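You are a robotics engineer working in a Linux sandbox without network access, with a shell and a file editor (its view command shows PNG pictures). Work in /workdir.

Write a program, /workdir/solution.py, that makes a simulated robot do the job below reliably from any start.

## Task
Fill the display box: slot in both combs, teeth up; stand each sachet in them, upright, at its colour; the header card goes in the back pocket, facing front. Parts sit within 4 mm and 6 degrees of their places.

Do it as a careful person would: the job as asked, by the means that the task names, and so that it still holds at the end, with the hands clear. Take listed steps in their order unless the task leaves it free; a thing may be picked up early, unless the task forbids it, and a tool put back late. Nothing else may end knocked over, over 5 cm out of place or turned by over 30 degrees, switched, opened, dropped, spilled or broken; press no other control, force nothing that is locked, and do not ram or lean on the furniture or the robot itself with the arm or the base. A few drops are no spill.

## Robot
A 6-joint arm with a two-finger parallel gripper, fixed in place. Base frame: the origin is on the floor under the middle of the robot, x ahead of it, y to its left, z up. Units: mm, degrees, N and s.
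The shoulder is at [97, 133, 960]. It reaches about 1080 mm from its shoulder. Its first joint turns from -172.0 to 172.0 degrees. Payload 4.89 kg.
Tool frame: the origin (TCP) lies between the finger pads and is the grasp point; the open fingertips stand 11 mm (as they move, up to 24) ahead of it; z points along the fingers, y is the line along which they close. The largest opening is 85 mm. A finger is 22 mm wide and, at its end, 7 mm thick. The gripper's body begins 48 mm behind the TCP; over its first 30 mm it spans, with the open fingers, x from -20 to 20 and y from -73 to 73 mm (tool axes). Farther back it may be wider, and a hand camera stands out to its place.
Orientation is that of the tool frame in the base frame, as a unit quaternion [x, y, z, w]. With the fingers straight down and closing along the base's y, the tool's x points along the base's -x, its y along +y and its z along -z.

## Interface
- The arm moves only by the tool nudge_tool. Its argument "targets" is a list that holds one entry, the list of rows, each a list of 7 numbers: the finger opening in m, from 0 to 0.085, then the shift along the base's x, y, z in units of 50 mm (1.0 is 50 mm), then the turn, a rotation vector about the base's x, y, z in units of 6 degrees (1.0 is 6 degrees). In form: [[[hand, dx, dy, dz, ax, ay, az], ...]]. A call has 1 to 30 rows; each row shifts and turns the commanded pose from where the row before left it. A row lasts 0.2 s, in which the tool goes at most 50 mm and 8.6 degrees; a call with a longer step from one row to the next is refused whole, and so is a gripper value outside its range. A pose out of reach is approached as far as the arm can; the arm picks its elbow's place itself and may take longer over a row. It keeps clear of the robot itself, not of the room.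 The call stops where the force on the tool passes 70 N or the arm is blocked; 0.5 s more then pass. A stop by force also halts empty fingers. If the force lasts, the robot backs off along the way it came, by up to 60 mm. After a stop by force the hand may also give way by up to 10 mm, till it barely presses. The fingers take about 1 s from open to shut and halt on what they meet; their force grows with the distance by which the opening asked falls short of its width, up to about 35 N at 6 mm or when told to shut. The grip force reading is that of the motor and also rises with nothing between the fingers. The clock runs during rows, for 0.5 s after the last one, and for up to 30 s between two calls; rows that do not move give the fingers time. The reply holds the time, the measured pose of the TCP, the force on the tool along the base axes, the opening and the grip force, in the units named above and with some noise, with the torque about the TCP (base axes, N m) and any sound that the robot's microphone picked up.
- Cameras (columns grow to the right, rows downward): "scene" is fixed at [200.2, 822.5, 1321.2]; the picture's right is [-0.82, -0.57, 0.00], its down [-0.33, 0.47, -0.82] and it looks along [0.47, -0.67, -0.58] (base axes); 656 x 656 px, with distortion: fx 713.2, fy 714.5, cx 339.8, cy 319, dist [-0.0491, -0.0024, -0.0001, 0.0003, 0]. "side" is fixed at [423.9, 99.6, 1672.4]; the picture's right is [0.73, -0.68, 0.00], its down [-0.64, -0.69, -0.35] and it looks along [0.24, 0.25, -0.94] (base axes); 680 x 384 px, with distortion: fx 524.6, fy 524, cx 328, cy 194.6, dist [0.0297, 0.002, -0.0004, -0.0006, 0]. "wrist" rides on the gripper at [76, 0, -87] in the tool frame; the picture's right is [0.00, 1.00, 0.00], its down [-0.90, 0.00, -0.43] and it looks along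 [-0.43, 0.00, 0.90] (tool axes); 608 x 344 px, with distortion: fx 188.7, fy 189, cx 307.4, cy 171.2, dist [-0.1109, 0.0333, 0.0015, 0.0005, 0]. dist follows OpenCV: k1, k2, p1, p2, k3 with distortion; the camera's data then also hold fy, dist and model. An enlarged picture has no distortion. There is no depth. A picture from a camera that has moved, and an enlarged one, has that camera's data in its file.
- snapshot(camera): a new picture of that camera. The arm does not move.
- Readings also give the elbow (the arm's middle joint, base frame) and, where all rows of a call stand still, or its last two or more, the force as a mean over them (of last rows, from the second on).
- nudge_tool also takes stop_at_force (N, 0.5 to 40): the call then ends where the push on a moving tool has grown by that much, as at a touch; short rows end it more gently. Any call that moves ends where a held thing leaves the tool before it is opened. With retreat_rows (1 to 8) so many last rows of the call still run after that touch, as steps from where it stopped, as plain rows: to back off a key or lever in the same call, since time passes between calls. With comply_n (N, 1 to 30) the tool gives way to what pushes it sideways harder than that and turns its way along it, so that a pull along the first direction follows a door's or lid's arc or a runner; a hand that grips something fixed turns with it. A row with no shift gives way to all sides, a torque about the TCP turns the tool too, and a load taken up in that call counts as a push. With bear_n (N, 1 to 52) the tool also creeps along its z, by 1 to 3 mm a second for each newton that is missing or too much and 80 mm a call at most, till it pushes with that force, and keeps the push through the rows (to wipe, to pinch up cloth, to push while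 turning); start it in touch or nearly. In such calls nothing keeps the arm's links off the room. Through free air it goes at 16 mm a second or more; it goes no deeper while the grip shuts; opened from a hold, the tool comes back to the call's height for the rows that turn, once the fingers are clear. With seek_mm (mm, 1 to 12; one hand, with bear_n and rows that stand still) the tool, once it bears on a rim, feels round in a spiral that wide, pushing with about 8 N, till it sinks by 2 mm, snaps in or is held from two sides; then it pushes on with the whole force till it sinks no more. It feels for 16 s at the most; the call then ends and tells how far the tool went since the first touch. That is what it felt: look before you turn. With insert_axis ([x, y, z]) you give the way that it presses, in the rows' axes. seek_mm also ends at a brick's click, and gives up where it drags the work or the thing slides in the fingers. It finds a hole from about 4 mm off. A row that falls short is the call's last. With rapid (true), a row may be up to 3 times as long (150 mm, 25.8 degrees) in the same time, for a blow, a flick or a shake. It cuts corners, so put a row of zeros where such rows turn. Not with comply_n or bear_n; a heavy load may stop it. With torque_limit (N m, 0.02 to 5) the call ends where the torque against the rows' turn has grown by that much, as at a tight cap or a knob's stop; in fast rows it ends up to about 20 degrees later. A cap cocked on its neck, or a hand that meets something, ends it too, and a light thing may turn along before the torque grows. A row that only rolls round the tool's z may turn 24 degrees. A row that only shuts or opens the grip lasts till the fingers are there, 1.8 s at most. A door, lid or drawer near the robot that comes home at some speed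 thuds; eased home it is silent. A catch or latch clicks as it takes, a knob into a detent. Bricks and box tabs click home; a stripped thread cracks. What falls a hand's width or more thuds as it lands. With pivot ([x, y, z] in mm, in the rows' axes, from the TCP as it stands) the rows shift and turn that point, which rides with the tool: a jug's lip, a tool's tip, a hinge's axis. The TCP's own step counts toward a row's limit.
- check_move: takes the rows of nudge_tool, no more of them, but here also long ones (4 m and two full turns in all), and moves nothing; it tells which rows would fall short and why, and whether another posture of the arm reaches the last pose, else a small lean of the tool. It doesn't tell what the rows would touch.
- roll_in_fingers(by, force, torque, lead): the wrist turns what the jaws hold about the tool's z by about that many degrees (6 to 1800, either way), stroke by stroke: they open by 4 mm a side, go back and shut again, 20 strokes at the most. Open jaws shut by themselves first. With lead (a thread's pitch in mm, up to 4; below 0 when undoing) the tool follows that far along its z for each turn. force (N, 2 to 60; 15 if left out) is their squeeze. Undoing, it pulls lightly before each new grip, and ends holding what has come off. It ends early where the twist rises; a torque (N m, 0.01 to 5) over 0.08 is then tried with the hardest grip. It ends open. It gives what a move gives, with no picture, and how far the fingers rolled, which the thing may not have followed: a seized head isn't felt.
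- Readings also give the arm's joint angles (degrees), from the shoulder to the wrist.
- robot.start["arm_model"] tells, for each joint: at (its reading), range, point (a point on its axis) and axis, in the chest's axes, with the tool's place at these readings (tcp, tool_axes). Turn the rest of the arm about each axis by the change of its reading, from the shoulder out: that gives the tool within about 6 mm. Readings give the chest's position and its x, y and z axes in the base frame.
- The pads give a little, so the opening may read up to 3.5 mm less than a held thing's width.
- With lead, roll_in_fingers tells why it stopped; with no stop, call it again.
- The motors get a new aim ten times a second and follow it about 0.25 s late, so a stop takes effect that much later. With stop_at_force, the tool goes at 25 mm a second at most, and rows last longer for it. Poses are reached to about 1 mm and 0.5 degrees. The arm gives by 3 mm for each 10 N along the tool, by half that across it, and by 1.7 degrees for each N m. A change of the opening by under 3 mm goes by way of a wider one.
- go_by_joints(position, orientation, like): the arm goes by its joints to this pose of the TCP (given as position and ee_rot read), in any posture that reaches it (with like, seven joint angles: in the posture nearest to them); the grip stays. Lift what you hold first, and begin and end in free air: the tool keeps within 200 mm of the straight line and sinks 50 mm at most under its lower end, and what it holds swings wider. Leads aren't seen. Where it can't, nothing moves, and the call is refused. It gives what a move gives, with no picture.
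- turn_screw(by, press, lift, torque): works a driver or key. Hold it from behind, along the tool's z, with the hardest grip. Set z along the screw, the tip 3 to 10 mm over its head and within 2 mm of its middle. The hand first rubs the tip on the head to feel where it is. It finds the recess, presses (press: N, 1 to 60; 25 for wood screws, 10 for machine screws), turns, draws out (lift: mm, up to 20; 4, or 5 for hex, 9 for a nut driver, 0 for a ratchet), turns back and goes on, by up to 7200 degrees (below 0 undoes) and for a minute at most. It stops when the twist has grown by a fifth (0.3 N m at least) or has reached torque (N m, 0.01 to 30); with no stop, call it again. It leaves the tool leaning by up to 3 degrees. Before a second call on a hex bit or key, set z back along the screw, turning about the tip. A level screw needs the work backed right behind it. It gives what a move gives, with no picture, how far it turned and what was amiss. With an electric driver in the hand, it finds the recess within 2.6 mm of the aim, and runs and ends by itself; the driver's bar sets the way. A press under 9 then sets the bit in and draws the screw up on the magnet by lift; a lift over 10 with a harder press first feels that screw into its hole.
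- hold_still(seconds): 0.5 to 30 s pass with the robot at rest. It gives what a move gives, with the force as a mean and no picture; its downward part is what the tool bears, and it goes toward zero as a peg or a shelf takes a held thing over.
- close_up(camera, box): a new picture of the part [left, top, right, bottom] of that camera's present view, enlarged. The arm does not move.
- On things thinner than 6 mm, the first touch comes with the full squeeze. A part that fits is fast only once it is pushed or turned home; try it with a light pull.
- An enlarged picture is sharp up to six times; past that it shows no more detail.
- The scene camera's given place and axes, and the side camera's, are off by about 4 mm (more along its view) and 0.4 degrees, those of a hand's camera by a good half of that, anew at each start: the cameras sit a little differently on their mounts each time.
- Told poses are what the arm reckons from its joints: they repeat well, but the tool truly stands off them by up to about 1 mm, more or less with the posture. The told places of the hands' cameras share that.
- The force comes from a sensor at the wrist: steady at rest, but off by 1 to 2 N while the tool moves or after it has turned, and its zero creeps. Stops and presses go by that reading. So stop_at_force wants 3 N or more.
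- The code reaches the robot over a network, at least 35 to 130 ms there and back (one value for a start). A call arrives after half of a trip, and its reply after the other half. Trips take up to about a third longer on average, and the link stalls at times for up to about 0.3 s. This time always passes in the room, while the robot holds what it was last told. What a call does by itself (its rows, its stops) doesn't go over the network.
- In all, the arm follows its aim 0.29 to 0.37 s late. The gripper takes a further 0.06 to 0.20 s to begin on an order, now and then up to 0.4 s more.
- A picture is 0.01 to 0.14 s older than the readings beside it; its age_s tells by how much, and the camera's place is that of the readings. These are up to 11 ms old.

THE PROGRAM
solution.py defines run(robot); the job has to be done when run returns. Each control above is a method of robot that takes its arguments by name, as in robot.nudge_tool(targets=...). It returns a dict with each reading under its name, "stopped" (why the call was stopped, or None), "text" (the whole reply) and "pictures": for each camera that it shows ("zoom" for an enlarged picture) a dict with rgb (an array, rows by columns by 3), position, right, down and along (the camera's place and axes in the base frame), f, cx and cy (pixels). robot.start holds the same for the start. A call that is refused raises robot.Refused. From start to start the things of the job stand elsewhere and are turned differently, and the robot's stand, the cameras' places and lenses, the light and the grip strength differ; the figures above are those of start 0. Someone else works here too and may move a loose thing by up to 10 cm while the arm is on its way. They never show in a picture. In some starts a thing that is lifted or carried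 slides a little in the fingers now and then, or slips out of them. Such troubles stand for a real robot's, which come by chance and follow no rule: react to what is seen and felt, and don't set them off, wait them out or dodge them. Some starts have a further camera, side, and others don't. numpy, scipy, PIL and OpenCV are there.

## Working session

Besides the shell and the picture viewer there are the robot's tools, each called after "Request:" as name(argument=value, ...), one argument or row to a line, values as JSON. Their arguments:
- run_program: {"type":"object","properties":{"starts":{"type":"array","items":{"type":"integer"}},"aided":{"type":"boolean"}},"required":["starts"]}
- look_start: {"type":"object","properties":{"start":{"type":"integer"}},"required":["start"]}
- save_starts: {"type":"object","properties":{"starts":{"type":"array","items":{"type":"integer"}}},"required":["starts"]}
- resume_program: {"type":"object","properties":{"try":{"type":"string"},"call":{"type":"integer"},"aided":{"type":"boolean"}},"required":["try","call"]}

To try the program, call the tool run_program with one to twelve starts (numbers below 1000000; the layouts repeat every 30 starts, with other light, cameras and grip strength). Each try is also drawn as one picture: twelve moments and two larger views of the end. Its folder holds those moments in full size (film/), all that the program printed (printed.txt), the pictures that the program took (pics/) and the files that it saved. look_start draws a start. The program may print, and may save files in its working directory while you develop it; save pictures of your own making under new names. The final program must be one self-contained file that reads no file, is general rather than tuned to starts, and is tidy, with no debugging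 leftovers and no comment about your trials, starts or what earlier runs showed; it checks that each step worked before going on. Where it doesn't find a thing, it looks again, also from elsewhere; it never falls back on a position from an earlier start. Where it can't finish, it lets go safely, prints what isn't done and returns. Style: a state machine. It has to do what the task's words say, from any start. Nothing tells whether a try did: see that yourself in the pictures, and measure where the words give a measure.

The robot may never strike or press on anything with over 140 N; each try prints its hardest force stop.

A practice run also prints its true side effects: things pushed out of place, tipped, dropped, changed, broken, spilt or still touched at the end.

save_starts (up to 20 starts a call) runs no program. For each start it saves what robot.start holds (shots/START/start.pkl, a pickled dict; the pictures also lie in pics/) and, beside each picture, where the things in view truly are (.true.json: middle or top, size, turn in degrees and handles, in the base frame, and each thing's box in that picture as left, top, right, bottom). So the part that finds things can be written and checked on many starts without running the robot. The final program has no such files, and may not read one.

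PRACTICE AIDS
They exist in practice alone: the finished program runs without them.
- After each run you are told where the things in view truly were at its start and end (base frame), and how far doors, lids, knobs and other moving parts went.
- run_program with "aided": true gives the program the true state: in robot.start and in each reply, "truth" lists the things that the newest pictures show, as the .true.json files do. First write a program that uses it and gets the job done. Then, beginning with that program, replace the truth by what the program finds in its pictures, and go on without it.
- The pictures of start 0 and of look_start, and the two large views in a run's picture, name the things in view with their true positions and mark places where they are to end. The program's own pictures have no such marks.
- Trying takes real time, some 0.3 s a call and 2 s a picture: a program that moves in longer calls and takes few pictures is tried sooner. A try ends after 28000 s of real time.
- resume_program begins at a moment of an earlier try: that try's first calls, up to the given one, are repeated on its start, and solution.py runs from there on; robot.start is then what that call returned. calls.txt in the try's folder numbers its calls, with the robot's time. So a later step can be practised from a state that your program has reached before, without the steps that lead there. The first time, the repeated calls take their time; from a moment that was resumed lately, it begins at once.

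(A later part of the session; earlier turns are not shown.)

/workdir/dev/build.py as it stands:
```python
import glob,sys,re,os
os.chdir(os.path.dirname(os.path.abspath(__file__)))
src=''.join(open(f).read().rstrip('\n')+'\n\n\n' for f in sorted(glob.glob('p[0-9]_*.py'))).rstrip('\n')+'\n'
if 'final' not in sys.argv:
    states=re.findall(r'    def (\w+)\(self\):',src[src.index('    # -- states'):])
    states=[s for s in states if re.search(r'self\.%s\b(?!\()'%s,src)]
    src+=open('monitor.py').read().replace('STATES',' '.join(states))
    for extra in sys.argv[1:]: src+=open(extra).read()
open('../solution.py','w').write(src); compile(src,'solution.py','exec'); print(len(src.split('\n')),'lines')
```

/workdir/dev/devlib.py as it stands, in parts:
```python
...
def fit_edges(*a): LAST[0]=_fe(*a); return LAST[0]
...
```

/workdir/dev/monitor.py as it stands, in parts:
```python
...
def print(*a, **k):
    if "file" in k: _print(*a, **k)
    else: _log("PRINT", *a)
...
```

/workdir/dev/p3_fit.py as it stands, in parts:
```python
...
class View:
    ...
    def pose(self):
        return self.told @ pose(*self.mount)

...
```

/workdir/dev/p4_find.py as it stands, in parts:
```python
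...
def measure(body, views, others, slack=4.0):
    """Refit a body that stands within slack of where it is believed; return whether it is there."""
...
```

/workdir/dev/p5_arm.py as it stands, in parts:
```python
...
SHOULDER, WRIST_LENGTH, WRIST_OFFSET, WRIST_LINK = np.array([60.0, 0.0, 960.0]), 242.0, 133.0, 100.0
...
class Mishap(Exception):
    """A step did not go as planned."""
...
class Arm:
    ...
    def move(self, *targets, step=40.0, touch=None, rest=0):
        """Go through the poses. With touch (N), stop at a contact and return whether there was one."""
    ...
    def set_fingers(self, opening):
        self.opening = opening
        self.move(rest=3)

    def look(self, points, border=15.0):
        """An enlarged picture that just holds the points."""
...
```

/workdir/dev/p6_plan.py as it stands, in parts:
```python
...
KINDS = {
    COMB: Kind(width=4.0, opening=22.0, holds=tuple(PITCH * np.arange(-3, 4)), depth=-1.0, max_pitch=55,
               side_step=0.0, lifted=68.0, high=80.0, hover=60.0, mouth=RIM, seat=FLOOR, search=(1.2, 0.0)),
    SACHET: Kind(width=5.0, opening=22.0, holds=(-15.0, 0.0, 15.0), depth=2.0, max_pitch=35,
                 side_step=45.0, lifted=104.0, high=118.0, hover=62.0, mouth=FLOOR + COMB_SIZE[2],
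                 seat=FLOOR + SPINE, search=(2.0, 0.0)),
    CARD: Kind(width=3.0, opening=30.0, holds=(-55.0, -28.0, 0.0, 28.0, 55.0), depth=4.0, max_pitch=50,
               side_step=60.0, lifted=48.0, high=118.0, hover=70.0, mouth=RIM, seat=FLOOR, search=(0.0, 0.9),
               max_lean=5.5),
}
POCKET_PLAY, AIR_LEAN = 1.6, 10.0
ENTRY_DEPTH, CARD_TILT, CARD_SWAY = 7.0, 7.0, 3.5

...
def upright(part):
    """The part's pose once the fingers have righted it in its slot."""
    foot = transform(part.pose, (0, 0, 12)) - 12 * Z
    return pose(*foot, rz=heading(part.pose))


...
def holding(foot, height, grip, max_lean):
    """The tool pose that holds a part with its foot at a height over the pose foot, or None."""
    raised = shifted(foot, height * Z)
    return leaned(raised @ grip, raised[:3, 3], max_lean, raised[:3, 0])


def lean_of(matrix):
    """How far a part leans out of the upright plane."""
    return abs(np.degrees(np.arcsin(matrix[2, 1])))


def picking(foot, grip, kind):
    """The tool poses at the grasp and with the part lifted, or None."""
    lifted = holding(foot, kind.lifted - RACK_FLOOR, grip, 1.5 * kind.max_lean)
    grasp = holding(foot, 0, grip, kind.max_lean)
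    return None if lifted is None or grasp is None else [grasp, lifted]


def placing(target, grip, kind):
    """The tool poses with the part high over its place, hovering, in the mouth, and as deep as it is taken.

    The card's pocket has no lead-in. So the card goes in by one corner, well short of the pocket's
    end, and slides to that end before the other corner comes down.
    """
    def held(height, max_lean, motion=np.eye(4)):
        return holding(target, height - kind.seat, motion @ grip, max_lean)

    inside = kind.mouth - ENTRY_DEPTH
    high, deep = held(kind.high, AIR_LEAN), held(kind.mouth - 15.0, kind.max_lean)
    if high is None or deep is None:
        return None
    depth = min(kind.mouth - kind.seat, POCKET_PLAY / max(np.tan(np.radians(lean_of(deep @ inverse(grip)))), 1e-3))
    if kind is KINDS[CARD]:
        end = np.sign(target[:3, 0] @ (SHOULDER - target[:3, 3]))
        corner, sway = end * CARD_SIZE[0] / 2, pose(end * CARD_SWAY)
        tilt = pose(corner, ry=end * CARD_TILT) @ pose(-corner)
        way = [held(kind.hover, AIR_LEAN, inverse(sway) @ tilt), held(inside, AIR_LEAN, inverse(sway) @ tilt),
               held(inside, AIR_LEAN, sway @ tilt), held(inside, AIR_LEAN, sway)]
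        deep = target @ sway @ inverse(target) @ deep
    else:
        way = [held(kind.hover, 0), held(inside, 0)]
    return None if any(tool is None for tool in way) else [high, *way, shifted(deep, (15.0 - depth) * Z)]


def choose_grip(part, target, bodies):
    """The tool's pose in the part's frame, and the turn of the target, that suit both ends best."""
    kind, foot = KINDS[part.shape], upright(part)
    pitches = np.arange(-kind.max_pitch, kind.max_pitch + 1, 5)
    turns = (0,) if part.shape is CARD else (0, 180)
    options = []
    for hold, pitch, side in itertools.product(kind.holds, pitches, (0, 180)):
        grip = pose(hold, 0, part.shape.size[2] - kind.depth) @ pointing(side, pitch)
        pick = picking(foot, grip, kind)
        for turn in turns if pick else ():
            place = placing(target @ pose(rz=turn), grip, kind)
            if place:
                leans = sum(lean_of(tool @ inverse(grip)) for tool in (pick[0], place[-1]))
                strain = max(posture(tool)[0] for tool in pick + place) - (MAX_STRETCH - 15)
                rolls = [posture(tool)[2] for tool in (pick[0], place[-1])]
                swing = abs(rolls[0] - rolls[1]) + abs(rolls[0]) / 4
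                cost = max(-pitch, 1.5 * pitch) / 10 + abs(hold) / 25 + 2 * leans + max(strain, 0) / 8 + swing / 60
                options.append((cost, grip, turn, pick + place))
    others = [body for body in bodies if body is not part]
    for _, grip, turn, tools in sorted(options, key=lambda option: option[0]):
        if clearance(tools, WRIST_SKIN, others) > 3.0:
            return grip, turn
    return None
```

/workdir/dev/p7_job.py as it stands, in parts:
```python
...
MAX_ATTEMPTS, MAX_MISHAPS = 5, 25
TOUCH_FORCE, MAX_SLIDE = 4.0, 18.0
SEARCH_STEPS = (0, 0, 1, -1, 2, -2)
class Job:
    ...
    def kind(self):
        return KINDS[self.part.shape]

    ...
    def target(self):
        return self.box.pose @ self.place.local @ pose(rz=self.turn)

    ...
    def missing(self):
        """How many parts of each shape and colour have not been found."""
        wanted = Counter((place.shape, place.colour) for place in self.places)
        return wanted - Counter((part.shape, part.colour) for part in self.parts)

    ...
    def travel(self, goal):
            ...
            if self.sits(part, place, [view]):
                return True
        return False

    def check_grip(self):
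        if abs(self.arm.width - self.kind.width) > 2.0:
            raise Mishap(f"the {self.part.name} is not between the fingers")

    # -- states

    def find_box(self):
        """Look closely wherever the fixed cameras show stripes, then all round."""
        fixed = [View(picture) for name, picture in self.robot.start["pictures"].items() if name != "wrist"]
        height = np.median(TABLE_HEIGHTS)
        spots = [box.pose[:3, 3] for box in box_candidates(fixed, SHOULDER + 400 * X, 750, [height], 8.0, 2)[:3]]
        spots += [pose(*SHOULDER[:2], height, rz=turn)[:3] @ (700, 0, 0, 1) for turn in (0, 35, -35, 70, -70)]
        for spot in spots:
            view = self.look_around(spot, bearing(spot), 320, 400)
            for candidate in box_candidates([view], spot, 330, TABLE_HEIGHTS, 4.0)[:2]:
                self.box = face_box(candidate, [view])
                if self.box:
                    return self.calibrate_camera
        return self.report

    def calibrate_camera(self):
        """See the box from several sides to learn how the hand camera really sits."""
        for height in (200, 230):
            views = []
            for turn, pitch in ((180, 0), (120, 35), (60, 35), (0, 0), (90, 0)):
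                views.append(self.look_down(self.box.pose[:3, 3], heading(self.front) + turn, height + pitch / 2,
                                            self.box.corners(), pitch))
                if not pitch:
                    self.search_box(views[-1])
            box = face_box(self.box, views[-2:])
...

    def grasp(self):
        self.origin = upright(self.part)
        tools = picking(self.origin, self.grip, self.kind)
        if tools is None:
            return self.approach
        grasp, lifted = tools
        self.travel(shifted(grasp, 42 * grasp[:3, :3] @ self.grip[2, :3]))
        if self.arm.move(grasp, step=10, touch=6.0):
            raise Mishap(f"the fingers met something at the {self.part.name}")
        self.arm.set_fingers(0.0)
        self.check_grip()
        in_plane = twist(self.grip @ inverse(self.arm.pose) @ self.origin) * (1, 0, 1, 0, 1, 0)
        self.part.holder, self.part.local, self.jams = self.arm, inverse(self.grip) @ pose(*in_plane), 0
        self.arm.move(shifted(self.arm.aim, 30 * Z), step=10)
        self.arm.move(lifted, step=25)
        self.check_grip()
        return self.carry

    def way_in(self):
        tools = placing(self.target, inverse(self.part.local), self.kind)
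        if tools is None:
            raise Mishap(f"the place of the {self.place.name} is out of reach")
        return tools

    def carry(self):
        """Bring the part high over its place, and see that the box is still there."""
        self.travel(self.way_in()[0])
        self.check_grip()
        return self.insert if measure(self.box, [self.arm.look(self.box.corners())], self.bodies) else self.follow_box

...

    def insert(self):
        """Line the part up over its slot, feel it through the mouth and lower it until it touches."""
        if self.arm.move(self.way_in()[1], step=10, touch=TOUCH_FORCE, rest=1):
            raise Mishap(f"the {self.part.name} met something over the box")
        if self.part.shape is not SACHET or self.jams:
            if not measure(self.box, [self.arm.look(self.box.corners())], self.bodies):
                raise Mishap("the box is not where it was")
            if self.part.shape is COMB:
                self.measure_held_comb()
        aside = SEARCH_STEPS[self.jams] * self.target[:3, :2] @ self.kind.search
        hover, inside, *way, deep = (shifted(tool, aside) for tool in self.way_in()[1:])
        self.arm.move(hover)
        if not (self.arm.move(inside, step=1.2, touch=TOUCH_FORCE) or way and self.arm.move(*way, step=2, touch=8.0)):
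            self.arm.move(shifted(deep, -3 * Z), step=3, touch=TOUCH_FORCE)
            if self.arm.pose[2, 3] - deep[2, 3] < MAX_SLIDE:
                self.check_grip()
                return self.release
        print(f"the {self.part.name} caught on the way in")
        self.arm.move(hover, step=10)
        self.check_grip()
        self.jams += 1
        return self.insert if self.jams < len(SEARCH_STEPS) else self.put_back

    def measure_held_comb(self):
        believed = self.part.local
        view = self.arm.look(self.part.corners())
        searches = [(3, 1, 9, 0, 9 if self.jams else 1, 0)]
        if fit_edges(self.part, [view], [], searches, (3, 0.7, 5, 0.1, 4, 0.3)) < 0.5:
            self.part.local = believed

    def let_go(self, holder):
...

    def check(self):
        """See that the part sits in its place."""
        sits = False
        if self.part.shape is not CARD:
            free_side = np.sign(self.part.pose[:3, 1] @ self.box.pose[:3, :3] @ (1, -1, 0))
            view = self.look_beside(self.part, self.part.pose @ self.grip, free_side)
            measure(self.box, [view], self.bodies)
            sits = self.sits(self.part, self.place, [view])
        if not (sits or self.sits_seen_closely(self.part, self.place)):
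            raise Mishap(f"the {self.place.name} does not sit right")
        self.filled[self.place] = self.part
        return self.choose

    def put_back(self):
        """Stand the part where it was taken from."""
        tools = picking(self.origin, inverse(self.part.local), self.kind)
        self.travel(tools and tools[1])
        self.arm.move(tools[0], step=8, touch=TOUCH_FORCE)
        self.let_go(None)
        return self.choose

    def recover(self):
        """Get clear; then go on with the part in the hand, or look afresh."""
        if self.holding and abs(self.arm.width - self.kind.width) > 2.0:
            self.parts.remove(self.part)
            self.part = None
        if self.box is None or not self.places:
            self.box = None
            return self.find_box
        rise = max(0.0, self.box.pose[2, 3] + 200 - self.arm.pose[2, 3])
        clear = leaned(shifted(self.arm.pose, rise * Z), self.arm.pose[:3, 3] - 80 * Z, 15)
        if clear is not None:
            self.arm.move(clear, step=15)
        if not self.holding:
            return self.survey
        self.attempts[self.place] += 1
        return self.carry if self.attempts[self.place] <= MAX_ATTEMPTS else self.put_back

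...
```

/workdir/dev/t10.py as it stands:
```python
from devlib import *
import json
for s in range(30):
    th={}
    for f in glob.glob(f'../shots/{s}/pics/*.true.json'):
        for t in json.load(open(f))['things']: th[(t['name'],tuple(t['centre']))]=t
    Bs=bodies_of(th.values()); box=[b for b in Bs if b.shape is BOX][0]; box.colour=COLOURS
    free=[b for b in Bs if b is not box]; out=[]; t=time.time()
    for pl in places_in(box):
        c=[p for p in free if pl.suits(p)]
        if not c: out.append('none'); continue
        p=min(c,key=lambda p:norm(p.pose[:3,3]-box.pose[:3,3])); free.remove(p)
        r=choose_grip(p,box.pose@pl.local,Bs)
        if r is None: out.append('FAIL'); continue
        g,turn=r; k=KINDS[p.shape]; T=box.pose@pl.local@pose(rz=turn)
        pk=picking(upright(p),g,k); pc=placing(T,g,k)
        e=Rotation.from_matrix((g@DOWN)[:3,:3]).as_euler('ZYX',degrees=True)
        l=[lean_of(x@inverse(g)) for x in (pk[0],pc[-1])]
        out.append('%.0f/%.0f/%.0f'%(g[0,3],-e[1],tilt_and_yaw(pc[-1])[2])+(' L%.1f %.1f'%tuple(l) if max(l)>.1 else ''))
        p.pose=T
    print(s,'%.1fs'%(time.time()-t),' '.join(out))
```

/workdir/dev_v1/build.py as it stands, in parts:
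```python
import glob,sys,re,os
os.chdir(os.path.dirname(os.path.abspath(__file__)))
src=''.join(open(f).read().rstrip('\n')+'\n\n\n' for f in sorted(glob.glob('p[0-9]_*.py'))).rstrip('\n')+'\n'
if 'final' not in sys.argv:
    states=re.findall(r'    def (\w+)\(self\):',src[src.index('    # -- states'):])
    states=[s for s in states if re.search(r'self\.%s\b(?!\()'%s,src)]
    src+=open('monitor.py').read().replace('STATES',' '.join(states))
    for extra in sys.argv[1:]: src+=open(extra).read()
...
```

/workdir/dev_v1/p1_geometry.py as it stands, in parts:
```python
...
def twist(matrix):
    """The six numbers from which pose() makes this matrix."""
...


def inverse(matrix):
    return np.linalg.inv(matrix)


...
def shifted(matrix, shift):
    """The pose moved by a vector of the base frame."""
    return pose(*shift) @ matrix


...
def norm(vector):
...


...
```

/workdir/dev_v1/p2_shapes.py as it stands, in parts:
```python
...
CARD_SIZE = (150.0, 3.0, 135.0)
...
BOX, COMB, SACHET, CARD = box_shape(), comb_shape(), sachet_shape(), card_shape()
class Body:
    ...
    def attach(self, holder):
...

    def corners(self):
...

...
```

View /workdir/pics/a.jpg

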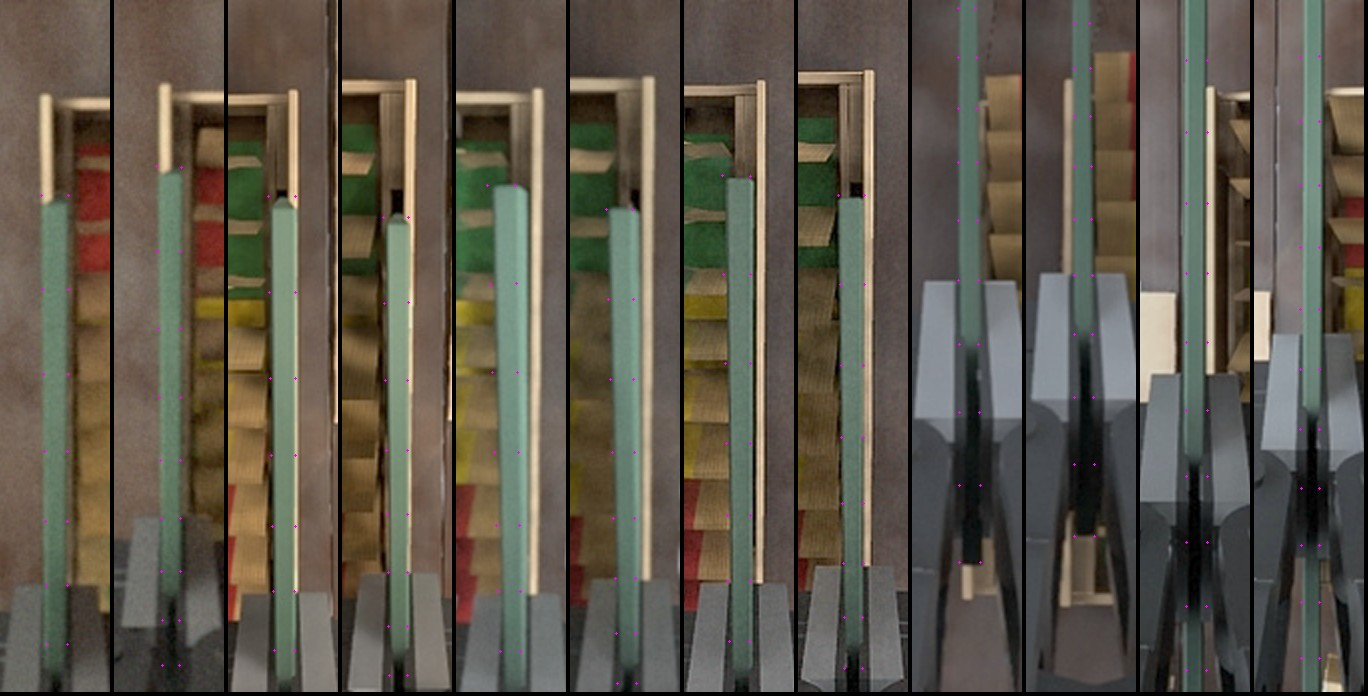

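```bash
cd /workdir/dev && python3 - <<'EOF'
s=open('p6_plan.py').read()
def rep(a,b,new):
    global s
    i=s.index(a); j=s.index(b,i); s=s[:i]+new+s[j:]
s=s.replace('''opening=30.0, holds=(-55.0, -28.0, 0.0, 28.0, 55.0), depth=4.0, max_pitch=50,
               side_step=60.0, lifted=48.0, high=118.0, hover=70.0,''','''opening=50.0, holds=(-55.0, -28.0, 0.0, 28.0, 55.0), depth=10.0, max_pitch=50,
               side_step=60.0, lifted=62.0, high=130.0, hover=82.0,''')
s=s.replace('''POCKET_PLAY, AIR_LEAN = 1.6, 10.0
ENTRY_DEPTH, CARD_TILT, CARD_SWAY = 7.0, 7.0, 3.5''','''POCKET_PLAY, AIR_LEAN = 1.6, 12.0
THROUGH, CORNER_DEPTH, CARD_TILT, CARD_SWAY = 10.0, 7.0, 7.0, 3.5''')
s=s.replace("grip, 1.5 * kind.max_lean)","grip, 2 * kind.max_lean)")
rep('def placing(','def choose_grip','''def placing(target, grip, kind):
    """The tool poses with the part high over its place, hovering, through the mouth, and at its deepest.

    The card's pocket has no lead-in. So the card goes in by one corner, well short of the pocket's
    end, and slides to that end before the other corner comes down: three more poses after hovering.
    """
    def held(height, max_lean, motion=np.eye(4)):
        return holding(target, height - kind.seat, motion @ grip, max_lean)

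    way, sway = [held(kind.hover, 0)], np.eye(4)
    if kind is KINDS[CARD]:
        end = np.sign(target[:3, 0] @ (SHOULDER - target[:3, 3]))
        corner, sway = end * CARD_SIZE[0] / 2, pose(end * CARD_SWAY)
        tilt = pose(corner, ry=end * CARD_TILT) @ pose(-corner)
        way = [held(kind.hover, AIR_LEAN, inverse(sway) @ tilt)]
        way += [held(kind.mouth - CORNER_DEPTH, AIR_LEAN, motion) for motion in (inverse(sway) @ tilt, sway @ tilt, sway)]
    tools = [held(kind.high, AIR_LEAN), *way, held(kind.mouth - THROUGH, kind.max_lean, sway)]
    if any(tool is None for tool in tools):
        return None
    slope = np.tan(np.radians(lean_of(tools[-1] @ inverse(grip))))
    depth = min(kind.mouth - kind.seat, POCKET_PLAY / max(slope, 1e-3))
    return tools + [shifted(tools[-1], (THROUGH - depth) * Z)]


''')
open('p6_plan.py','w').write(s)

s=open('p7_job.py').read()
s=s.replace("TOUCH_FORCE, MAX_SLIDE = 4.0, 18.0","TOUCH_FORCE, FIRST_LIFT = 4.0, 30.0\nMAX_SLIDE, SEAM_SLIDE, SEAM_WIDTH = 8.0, 20.0, 4.3")
s=s.replace('''        wanted = Counter((place.shape, place.colour) for place in self.places)
''','''        wanted = Counter((place.shape, place.colour) for place in reversed(self.places))
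''').replace('"""How many parts of each shape and colour have not been found."""','"""How many parts of each sort have not been found, the card first: it would pass for a green sachet."""')
rep('    def check_grip','    # -- states','''    def check_grip(self):
        if not 0.8 < self.arm.width < self.kind.width + 2.0:
            raise Mishap(f"the {self.part.name} is not between the fingers")

    def measure_hold(self):
        """Correct the part's pose in the hand, and return how far it has slid down since the grasp.

        A comb is seen. A sachet is felt, for it thins towards its seam. The card shows neither.
        """
        self.check_grip()
        if self.part.shape is SACHET and self.arm.width < SEAM_WIDTH:
            self.part.local = self.grasped @ pose(z=-SEAM_SLIDE)
        if self.part.shape is COMB:
            believed, self.part.local = self.part.local, self.grasped @ pose(z=-11)
            view = self.arm.look(self.part.corners())
            searches = [(3, 1.5, 14, 0, 9 if self.jams else 1, 0)]
            if fit_edges(self.part, [view], [], searches, (3, 0.7, 15, 0.1, 4, 0.3)) < 0.45:
                self.part.local = believed
        return -twist(inverse(self.grasped) @ self.part.local)[2]

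    def let_go(self, holder, matrix):
        """Open the fingers a little and draw them off the part, which then has that pose."""
        self.arm.set_fingers(self.kind.width + 6.0)
        up = self.part.pose[:3, 2]
        self.part.attach(holder)
        self.part.pose = matrix
        self.arm.move(shifted(self.arm.aim, 50 * up), step=15)

''')
rep('    def grasp(self)','    def way_in','''    def grasp(self):
        foot = upright(self.part)
        tools = picking(foot, self.grip, self.kind)
        if tools is None:
            return self.approach
        self.travel(shifted(tools[0], (self.kind.depth + 40) * tools[0][:3, :3] @ self.grip[2, :3]))
        if self.arm.move(tools[0], step=10, touch=6.0):
            raise Mishap(f"the fingers met something at the {self.part.name}")
        self.arm.set_fingers(0.0)
        self.check_grip()
        in_plane = twist(self.grip @ inverse(self.arm.pose) @ foot) * (1, 0, 1, 0, 1, 0)
        self.grasped, self.jams = inverse(self.grip) @ pose(*in_plane), 0
        self.part.holder, self.part.local = self.arm, self.grasped
        self.origin, self.lifted = self.part.pose, tools[1]
        return self.lift

    def lift(self):
        """Draw the part out of its slot; take it anew if it slides."""
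        self.arm.move(shifted(self.arm.aim, FIRST_LIFT * Z), step=10)
        if self.measure_hold() > MAX_SLIDE:
            print(f"the {self.part.name} slid in the fingers")
            return self.put_back
        self.arm.move(self.lifted, step=25)
        return self.carry

''')
s=s.replace('''        self.travel(self.way_in()[0])
        self.check_grip()
''','''        self.check_grip()
        self.travel(self.way_in()[0])
        self.measure_hold()
''')
rep('    def insert(self)','    def check(self)','''    def insert(self):
        """Line the part up over its slot, feel it through the mouth and lower it until it touches."""
        if self.arm.move(self.way_in()[1], step=10, touch=TOUCH_FORCE, rest=1):
            raise Mishap(f"the {self.part.name} met something over the box")
        if self.part.shape is not SACHET or self.jams:
            if not measure(self.box, [self.arm.look(self.box.corners())], self.bodies):
                return self.follow_box
        if self.jams:
            self.measure_hold()
        aside = SEARCH_STEPS[self.jams] * self.target[:3, :2] @ self.kind.search
        hover, *entry, through, deep = (shifted(tool, aside) for tool in self.way_in()[1:])
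        self.arm.move(hover)
        if entry:
            touched = self.arm.move(entry[0], step=1.2, touch=TOUCH_FORCE)
            over = (self.arm.pose[2, 3] - entry[0][2, 3] + 3.0) * Z * touched
            self.arm.move(*(shifted(tool, over) for tool in entry), step=2, touch=2 * TOUCH_FORCE)
        if not self.arm.move(through, step=1.2, touch=TOUCH_FORCE):
            self.arm.move(shifted(deep, -3 * Z), step=3, touch=TOUCH_FORCE)
            self.check_grip()
            return self.release
        print(f"the {self.part.name} caught on the way in")
        self.arm.move(hover, step=10)
        self.jams += 1
        return self.insert if self.jams < len(SEARCH_STEPS) else self.put_back

    def release(self):
        self.let_go(self.box, self.target)
        return self.check

''')
rep('    def put_back','    def recover','''    def put_back(self):
        """Stand the part in the slot that it came from."""
        seat = self.origin @ inverse(self.part.local)
        over = shifted(seat, FIRST_LIFT * Z)
        if norm(self.arm.aim[:2, 3] - seat[:2, 3]) > 4:
            self.travel(over)
        for step in (0, 1, -1, 0.3):
            aside = step * self.origin[:3, 1]
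            if step:
                self.arm.move(over, shifted(over, aside), step=10)
            self.arm.move(shifted(seat, aside - 6 * Z), step=2, touch=TOUCH_FORCE)
            if self.arm.pose[2, 3] < seat[2, 3] + 8:
                break
        self.let_go(None, self.origin)
        return self.choose

''')
s=s.replace("if self.holding and abs(self.arm.width - self.kind.width) > 2.0:","if self.holding and self.arm.width <= 0.8:")
open('p7_job.py','w').write(s)
EOF
python3 build.py && python3 t10.py | awk '{print $1,$(NF-2),$(NF-1),$NF, (/FAIL/?"FAIL":"")}' | grep "L\|FAIL"
```

```text
1371 lines
5 -28/-45/133 L0.0 4.5 
11 0/-25/136 L1.0 4.5 
13 -55/-35/141 L0.5 4.0 
18 0/-15/134 L5.0 5.5 
```

```bash
cd /workdir/dev && wc -l p*_*.py monitor.py build.py && cat p7_job.py
```

```text
   63 p1_geometry.py
  183 p2_shapes.py
  213 p3_fit.py
  174 p4_find.py
  145 p5_arm.py
  140 p6_plan.py
  367 p7_job.py
   83 monitor.py
    9 build.py
 1377 total
# ---------------------------------------------------------------- the job

TABLE_HEIGHTS = np.arange(660.0, 781.0, 20.0)
SURVEY_SPOTS = ((-260, -60), (-140, -210), (140, -210), (260, -90),
                (-380, -170), (-200, 20), (0, -120), (360, -190))
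MAX_ATTEMPTS, MAX_MISHAPS = 5, 25
TOUCH_FORCE, FIRST_LIFT = 4.0, 30.0
MAX_SLIDE, SEAM_SLIDE, SEAM_WIDTH = 8.0, 20.0, 4.3
SEARCH_STEPS = (0, 0, 1, -1, 2, -2)


class Job:
    """The state machine. Each state is a method that returns the next state."""

    def __init__(self, robot):
        self.robot, self.arm = robot, Arm(robot)
        self.box, self.parts, self.places = None, [], []
        self.filled, self.attempts = {}, Counter()
        self.place = self.part = self.origin = None
        self.turn = self.jams = self.mishaps = 0

    def run(self):
        state = self.find_box
        while state:
            try:
                state = state()
            except (Mishap, self.robot.Refused) as mishap:
                print(f"{state.__name__}: {mishap}")
                self.mishaps += 1
                state = self.recover if self.mishaps <= MAX_MISHAPS else self.report

    # -- what is known

    @property
    def bodies(self):
        return [self.box, *self.parts] if self.box else []

    @property
    def holding(self):
        return self.part is not None and self.part.holder is self.arm

    @property
    def kind(self):
        return KINDS[self.part.shape]

    @property
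    def target(self):
        return self.box.pose @ self.place.local @ pose(rz=self.turn)

    @property
    def front(self):
        """The box's frame, turned if need be so that y points away from the robot."""
        away = self.box.pose[:2, 1] @ (self.box.pose[:2, 3] - SHOULDER[:2]) > 0
        return self.box.pose @ pose(rz=0 if away else 180)

    def missing(self):
        """How many parts of each sort have not been found, the card first: it would pass for a green sachet."""
        wanted = Counter((place.shape, place.colour) for place in reversed(self.places))
        return wanted - Counter((part.shape, part.colour) for part in self.parts)

    # -- moves and looks that several states use

    def travel(self, goal):
        if goal is None:
            raise Mishap("a pose is out of reach")
        points = [WRIST_SKIN, hand_shape(self.arm.opening).skin(12.0)]
        if self.holding:
            points.append(transform(self.part.local, self.part.shape.skin(8.0)))
        obstacles = [body for body in self.bodies if body.holder is not self.arm]
        self.arm.move(*route(self.arm.aim, goal, np.concatenate(points), obstacles), rest=1)

    def look_down(self, point, yaw, height, shown, pitch=0.0):
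        """A picture of the points shown, from over a point of the table."""
        self.travel(leaned(pose(*point, rz=yaw) @ pose(ry=-pitch) @ pose(30, 0, height) @ DOWN, point, 45))
        return self.arm.look(shown)

    def look_around(self, point, yaw, height, span):
        return self.look_down(point, yaw, height, point + grid((-span, span), (-span, span), (0, 100)))

    def look_beside(self, part, tool, side):
        """A picture of a standing part from just over the grasp, a little to one side of its plane."""
        step = side * KINDS[part.shape].side_step * part.pose[:3, 1]
        self.travel(leaned(shifted(tool, step + 60 * Z), tool[:3, 3] - 60 * Z, 25))
        return self.arm.look(part.corners())

    def look_facing(self, part, side):
        """A picture of one face of a standing part, with both its ends."""
        foot = upright(part)
        point = transform(foot, (0, side * 0.5 * part.shape.size[2], 0))
        return self.look_down(point, heading(foot) - side * 90, part.shape.size[2] + 100, part.corners())

    def search_box(self, view):
        """Refit the box in a view that shows it whole; search the view if it is not where it was."""
        believed = self.box.pose
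        if measure(self.box, [view], self.bodies, 14.0):
            return True
        yaws = heading(believed) + np.arange(-60, 61, 3)
        for _, matrix in candidates(pattern_of(self.box), [view], believed[:3, 3], 160, yaws, 3.0, 4):
            self.box.pose = matrix
            if measure(self.box, [view], self.bodies, 14.0):
                return True
        self.box.pose = believed
        return False

    def sits(self, part, place, views):
        if not measure(part, views, self.bodies):
            return False
        shift, angle = misplacement(part, self.box.pose @ place.local)
        return norm(shift) < 4.0 and angle < 6.0

    def sits_seen_closely(self, part, place):
        nearer = near_side(part)
        for side in (nearer, -nearer):
            view = self.look_facing(part, side)
            measure(self.box, [view], self.bodies, 8.0)
            part.pose = self.box.pose @ place.local
            if self.sits(part, place, [view]):
                return True
        return False

    def check_grip(self):
        if not 0.8 < self.arm.width < self.kind.width + 2.0:
            raise Mishap(f"the {self.part.name} is not between the fingers")

    def measure_hold(self):
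        """Correct the part's pose in the hand, and return how far it has slid down since the grasp.

        A comb is seen. A sachet is felt, for it thins towards its seam. The card shows neither.
        """
        self.check_grip()
        if self.part.shape is SACHET and self.arm.width < SEAM_WIDTH:
            self.part.local = self.grasped @ pose(z=-SEAM_SLIDE)
        if self.part.shape is COMB:
            believed, self.part.local = self.part.local, self.grasped @ pose(z=-11)
            view = self.arm.look(self.part.corners())
            searches = [(3, 1.5, 14, 0, 9 if self.jams else 1, 0)]
            if fit_edges(self.part, [view], [], searches, (3, 0.7, 15, 0.1, 4, 0.3)) < 0.45:
                self.part.local = believed
        return -twist(inverse(self.grasped) @ self.part.local)[2]

    def let_go(self, holder, matrix):
        """Open the fingers a little and draw them off the part, which then has that pose."""
        self.arm.set_fingers(self.kind.width + 6.0)
        up = self.part.pose[:3, 2]
        self.part.attach(holder)
        self.part.pose = matrix
        self.arm.move(shifted(self.arm.aim, 50 * up), step=15)

    # -- states

    def find_box(self):
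        """Look closely wherever the fixed cameras show stripes, then all round."""
        fixed = [View(picture) for name, picture in self.robot.start["pictures"].items() if name != "wrist"]
        height = np.median(TABLE_HEIGHTS)
        spots = [box.pose[:3, 3] for box in box_candidates(fixed, SHOULDER + 400 * X, 750, [height], 8.0, 2)[:3]]
        spots += [pose(*SHOULDER[:2], height, rz=turn)[:3] @ (700, 0, 0, 1) for turn in (0, 35, -35, 70, -70)]
        for spot in spots:
            view = self.look_around(spot, bearing(spot), 320, 400)
            for candidate in box_candidates([view], spot, 330, TABLE_HEIGHTS, 4.0)[:2]:
                self.box = face_box(candidate, [view])
                if self.box:
                    return self.calibrate_camera
        return self.report

    def calibrate_camera(self):
        """See the box from several sides to learn how the hand camera really sits."""
        for height in (200, 230):
            views = []
            for turn, pitch in ((180, 0), (120, 35), (60, 35), (0, 0), (90, 0)):
                views.append(self.look_down(self.box.pose[:3, 3], heading(self.front) + turn, height + pitch / 2,
                                            self.box.corners(), pitch))
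                if not pitch:
                    self.search_box(views[-1])
            box = face_box(self.box, views[-2:])
            if box and calibrate(box, views, []):
                self.box, self.places = box, places_in(box)
                return self.survey
        raise Mishap("the pictures of the box do not agree")

    def survey(self):
        """Look round the box from ever more spots until every part is found."""
        views = []
        self.parts = [part for part in self.parts if part.holder is self.box]
        self.arm.set_fingers(85.0)
        for count, spot in enumerate(SURVEY_SPOTS, 1):
            views.append(self.look_around(transform(self.front, (*spot, 0)), heading(self.front) + 90, 280, 330))
            if count >= 4 and count % 2 == 0:
                centre = transform(self.front, (0, -60, RACK_FLOOR))
                for (shape, colour), wanted in self.missing().items():
                    self.parts += find_standing(shape, colour, wanted, views, centre, 480, self.bodies)
                if not self.missing():
                    break
        return self.choose

    def choose(self):
        """Take up the first empty place, with the nearest part that suits it."""
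        for place in self.places:
            if place in self.filled or self.attempts[place] >= MAX_ATTEMPTS:
                continue
            if place.shape is SACHET and any(other.shape is COMB and other not in self.filled for other in self.places):
                continue
            free = [part for part in self.parts if place.suits(part) and part not in self.filled.values()]
            if free:
                self.place = place
                self.part = min(free, key=lambda part: norm(part.pose[:3, 3] - self.box.pose[:3, 3]))
                self.attempts[place] += 1
                return self.approach
        return self.inspect

    def approach(self):
        """Plan the grip, and measure the part from close by."""
        plan = choose_grip(self.part, self.box.pose @ self.place.local, self.bodies)
        if plan is None:
            raise Mishap(f"no grip on the {self.part.name} reaches its place")
        self.grip, self.turn = plan
        self.arm.opening = self.kind.opening
        grasp = upright(self.part) @ self.grip
        nearer = near_side(self.part)
        for side in (nearer, -nearer):
            views = [self.look_facing(self.part, nearer)] if self.part.shape is CARD else []
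            views.append(self.look_beside(self.part, grasp, side))
            if any(measure(self.part, views, self.bodies, slack) for slack in (4.0, 12.0)):
                return self.grasp
        raise Mishap(f"the {self.part.name} is not where it was")

    def grasp(self):
        foot = upright(self.part)
        tools = picking(foot, self.grip, self.kind)
        if tools is None:
            return self.approach
        self.travel(shifted(tools[0], (self.kind.depth + 40) * tools[0][:3, :3] @ self.grip[2, :3]))
        if self.arm.move(tools[0], step=10, touch=6.0):
            raise Mishap(f"the fingers met something at the {self.part.name}")
        self.arm.set_fingers(0.0)
        self.check_grip()
        in_plane = twist(self.grip @ inverse(self.arm.pose) @ foot) * (1, 0, 1, 0, 1, 0)
        self.grasped, self.jams = inverse(self.grip) @ pose(*in_plane), 0
        self.part.holder, self.part.local = self.arm, self.grasped
        self.origin, self.lifted = self.part.pose, tools[1]
        return self.lift

    def lift(self):
        """Draw the part out of its slot; take it anew if it slides."""
        self.arm.move(shifted(self.arm.aim, FIRST_LIFT * Z), step=10)
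        if self.measure_hold() > MAX_SLIDE:
            print(f"the {self.part.name} slid in the fingers")
            return self.put_back
        self.arm.move(self.lifted, step=25)
        return self.carry

    def way_in(self):
        tools = placing(self.target, inverse(self.part.local), self.kind)
        if tools is None:
            raise Mishap(f"the place of the {self.place.name} is out of reach")
        return tools

    def carry(self):
        """Bring the part high over its place, and see that the box is still there."""
        self.check_grip()
        self.travel(self.way_in()[0])
        self.measure_hold()
        return self.insert if measure(self.box, [self.arm.look(self.box.corners())], self.bodies) else self.follow_box

    def follow_box(self):
        """Look for the box from higher up, the part still in the hand."""
        self.attempts[self.place] += 1
        for turn in (90, 45):
            if self.search_box(self.look_around(self.box.pose[:3, 3], heading(self.front) + turn, 280, 220)):
                return self.carry if self.attempts[self.place] <= MAX_ATTEMPTS else self.put_back
        raise Mishap("the box is not to be seen")

    def insert(self):
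        """Line the part up over its slot, feel it through the mouth and lower it until it touches."""
        if self.arm.move(self.way_in()[1], step=10, touch=TOUCH_FORCE, rest=1):
            raise Mishap(f"the {self.part.name} met something over the box")
        if self.part.shape is not SACHET or self.jams:
            if not measure(self.box, [self.arm.look(self.box.corners())], self.bodies):
                return self.follow_box
        if self.jams:
            self.measure_hold()
        aside = SEARCH_STEPS[self.jams] * self.target[:3, :2] @ self.kind.search
        hover, *entry, through, deep = (shifted(tool, aside) for tool in self.way_in()[1:])
        self.arm.move(hover)
        if entry:
            touched = self.arm.move(entry[0], step=1.2, touch=TOUCH_FORCE)
            over = (self.arm.pose[2, 3] - entry[0][2, 3] + 3.0) * Z * touched
            self.arm.move(*(shifted(tool, over) for tool in entry), step=2, touch=2 * TOUCH_FORCE)
        if not self.arm.move(through, step=1.2, touch=TOUCH_FORCE):
            self.arm.move(shifted(deep, -3 * Z), step=3, touch=TOUCH_FORCE)
            self.check_grip()
            return self.release
        print(f"the {self.part.name} caught on the way in")
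        self.arm.move(hover, step=10)
        self.jams += 1
        return self.insert if self.jams < len(SEARCH_STEPS) else self.put_back

    def release(self):
        self.let_go(self.box, self.target)
        return self.check

    def check(self):
        """See that the part sits in its place."""
        sits = False
        if self.part.shape is not CARD:
            free_side = np.sign(self.part.pose[:3, 1] @ self.box.pose[:3, :3] @ (1, -1, 0))
            view = self.look_beside(self.part, self.part.pose @ self.grip, free_side)
            measure(self.box, [view], self.bodies)
            sits = self.sits(self.part, self.place, [view])
        if not (sits or self.sits_seen_closely(self.part, self.place)):
            raise Mishap(f"the {self.place.name} does not sit right")
        self.filled[self.place] = self.part
        return self.choose

    def put_back(self):
        """Stand the part in the slot that it came from."""
        seat = self.origin @ inverse(self.part.local)
        over = shifted(seat, FIRST_LIFT * Z)
        if norm(self.arm.aim[:2, 3] - seat[:2, 3]) > 4:
            self.travel(over)
        for step in (0, 1, -1, 0.3):
            aside = step * self.origin[:3, 1]
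            if step:
                self.arm.move(over, shifted(over, aside), step=10)
            self.arm.move(shifted(seat, aside - 6 * Z), step=2, touch=TOUCH_FORCE)
            if self.arm.pose[2, 3] < seat[2, 3] + 8:
                break
        self.let_go(None, self.origin)
        return self.choose

    def recover(self):
        """Get clear; then go on with the part in the hand, or look afresh."""
        if self.holding and self.arm.width <= 0.8:
            self.parts.remove(self.part)
            self.part = None
        if self.box is None or not self.places:
            self.box = None
            return self.find_box
        rise = max(0.0, self.box.pose[2, 3] + 200 - self.arm.pose[2, 3])
        clear = leaned(shifted(self.arm.pose, rise * Z), self.arm.pose[:3, 3] - 80 * Z, 15)
        if clear is not None:
            self.arm.move(clear, step=15)
        if not self.holding:
            return self.survey
        self.attempts[self.place] += 1
        return self.carry if self.attempts[self.place] <= MAX_ATTEMPTS else self.put_back

    def inspect(self):
        """Look the whole box over once more."""
        self.arm.opening = 85.0
        views = [self.look_down(transform(self.front, (x, -30, 0)), heading(self.front) + 90, 240, self.box.corners() + 40 * Z)
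                 for x in (-70, 70)]
        self.search_box(views[-1])
        for place, part in list(self.filled.items()):
            if not (self.sits(part, place, views) or self.sits_seen_closely(part, place)):
                del self.filled[place]
        return self.report

    def report(self):
        undone = [place.name for place in self.places if place not in self.filled]
        if undone or not self.places:
            print("Not done:", ", ".join(undone) or "the box was not found")
        else:
            print("The display box is filled.")


def run(robot):
    Job(robot).run()
```

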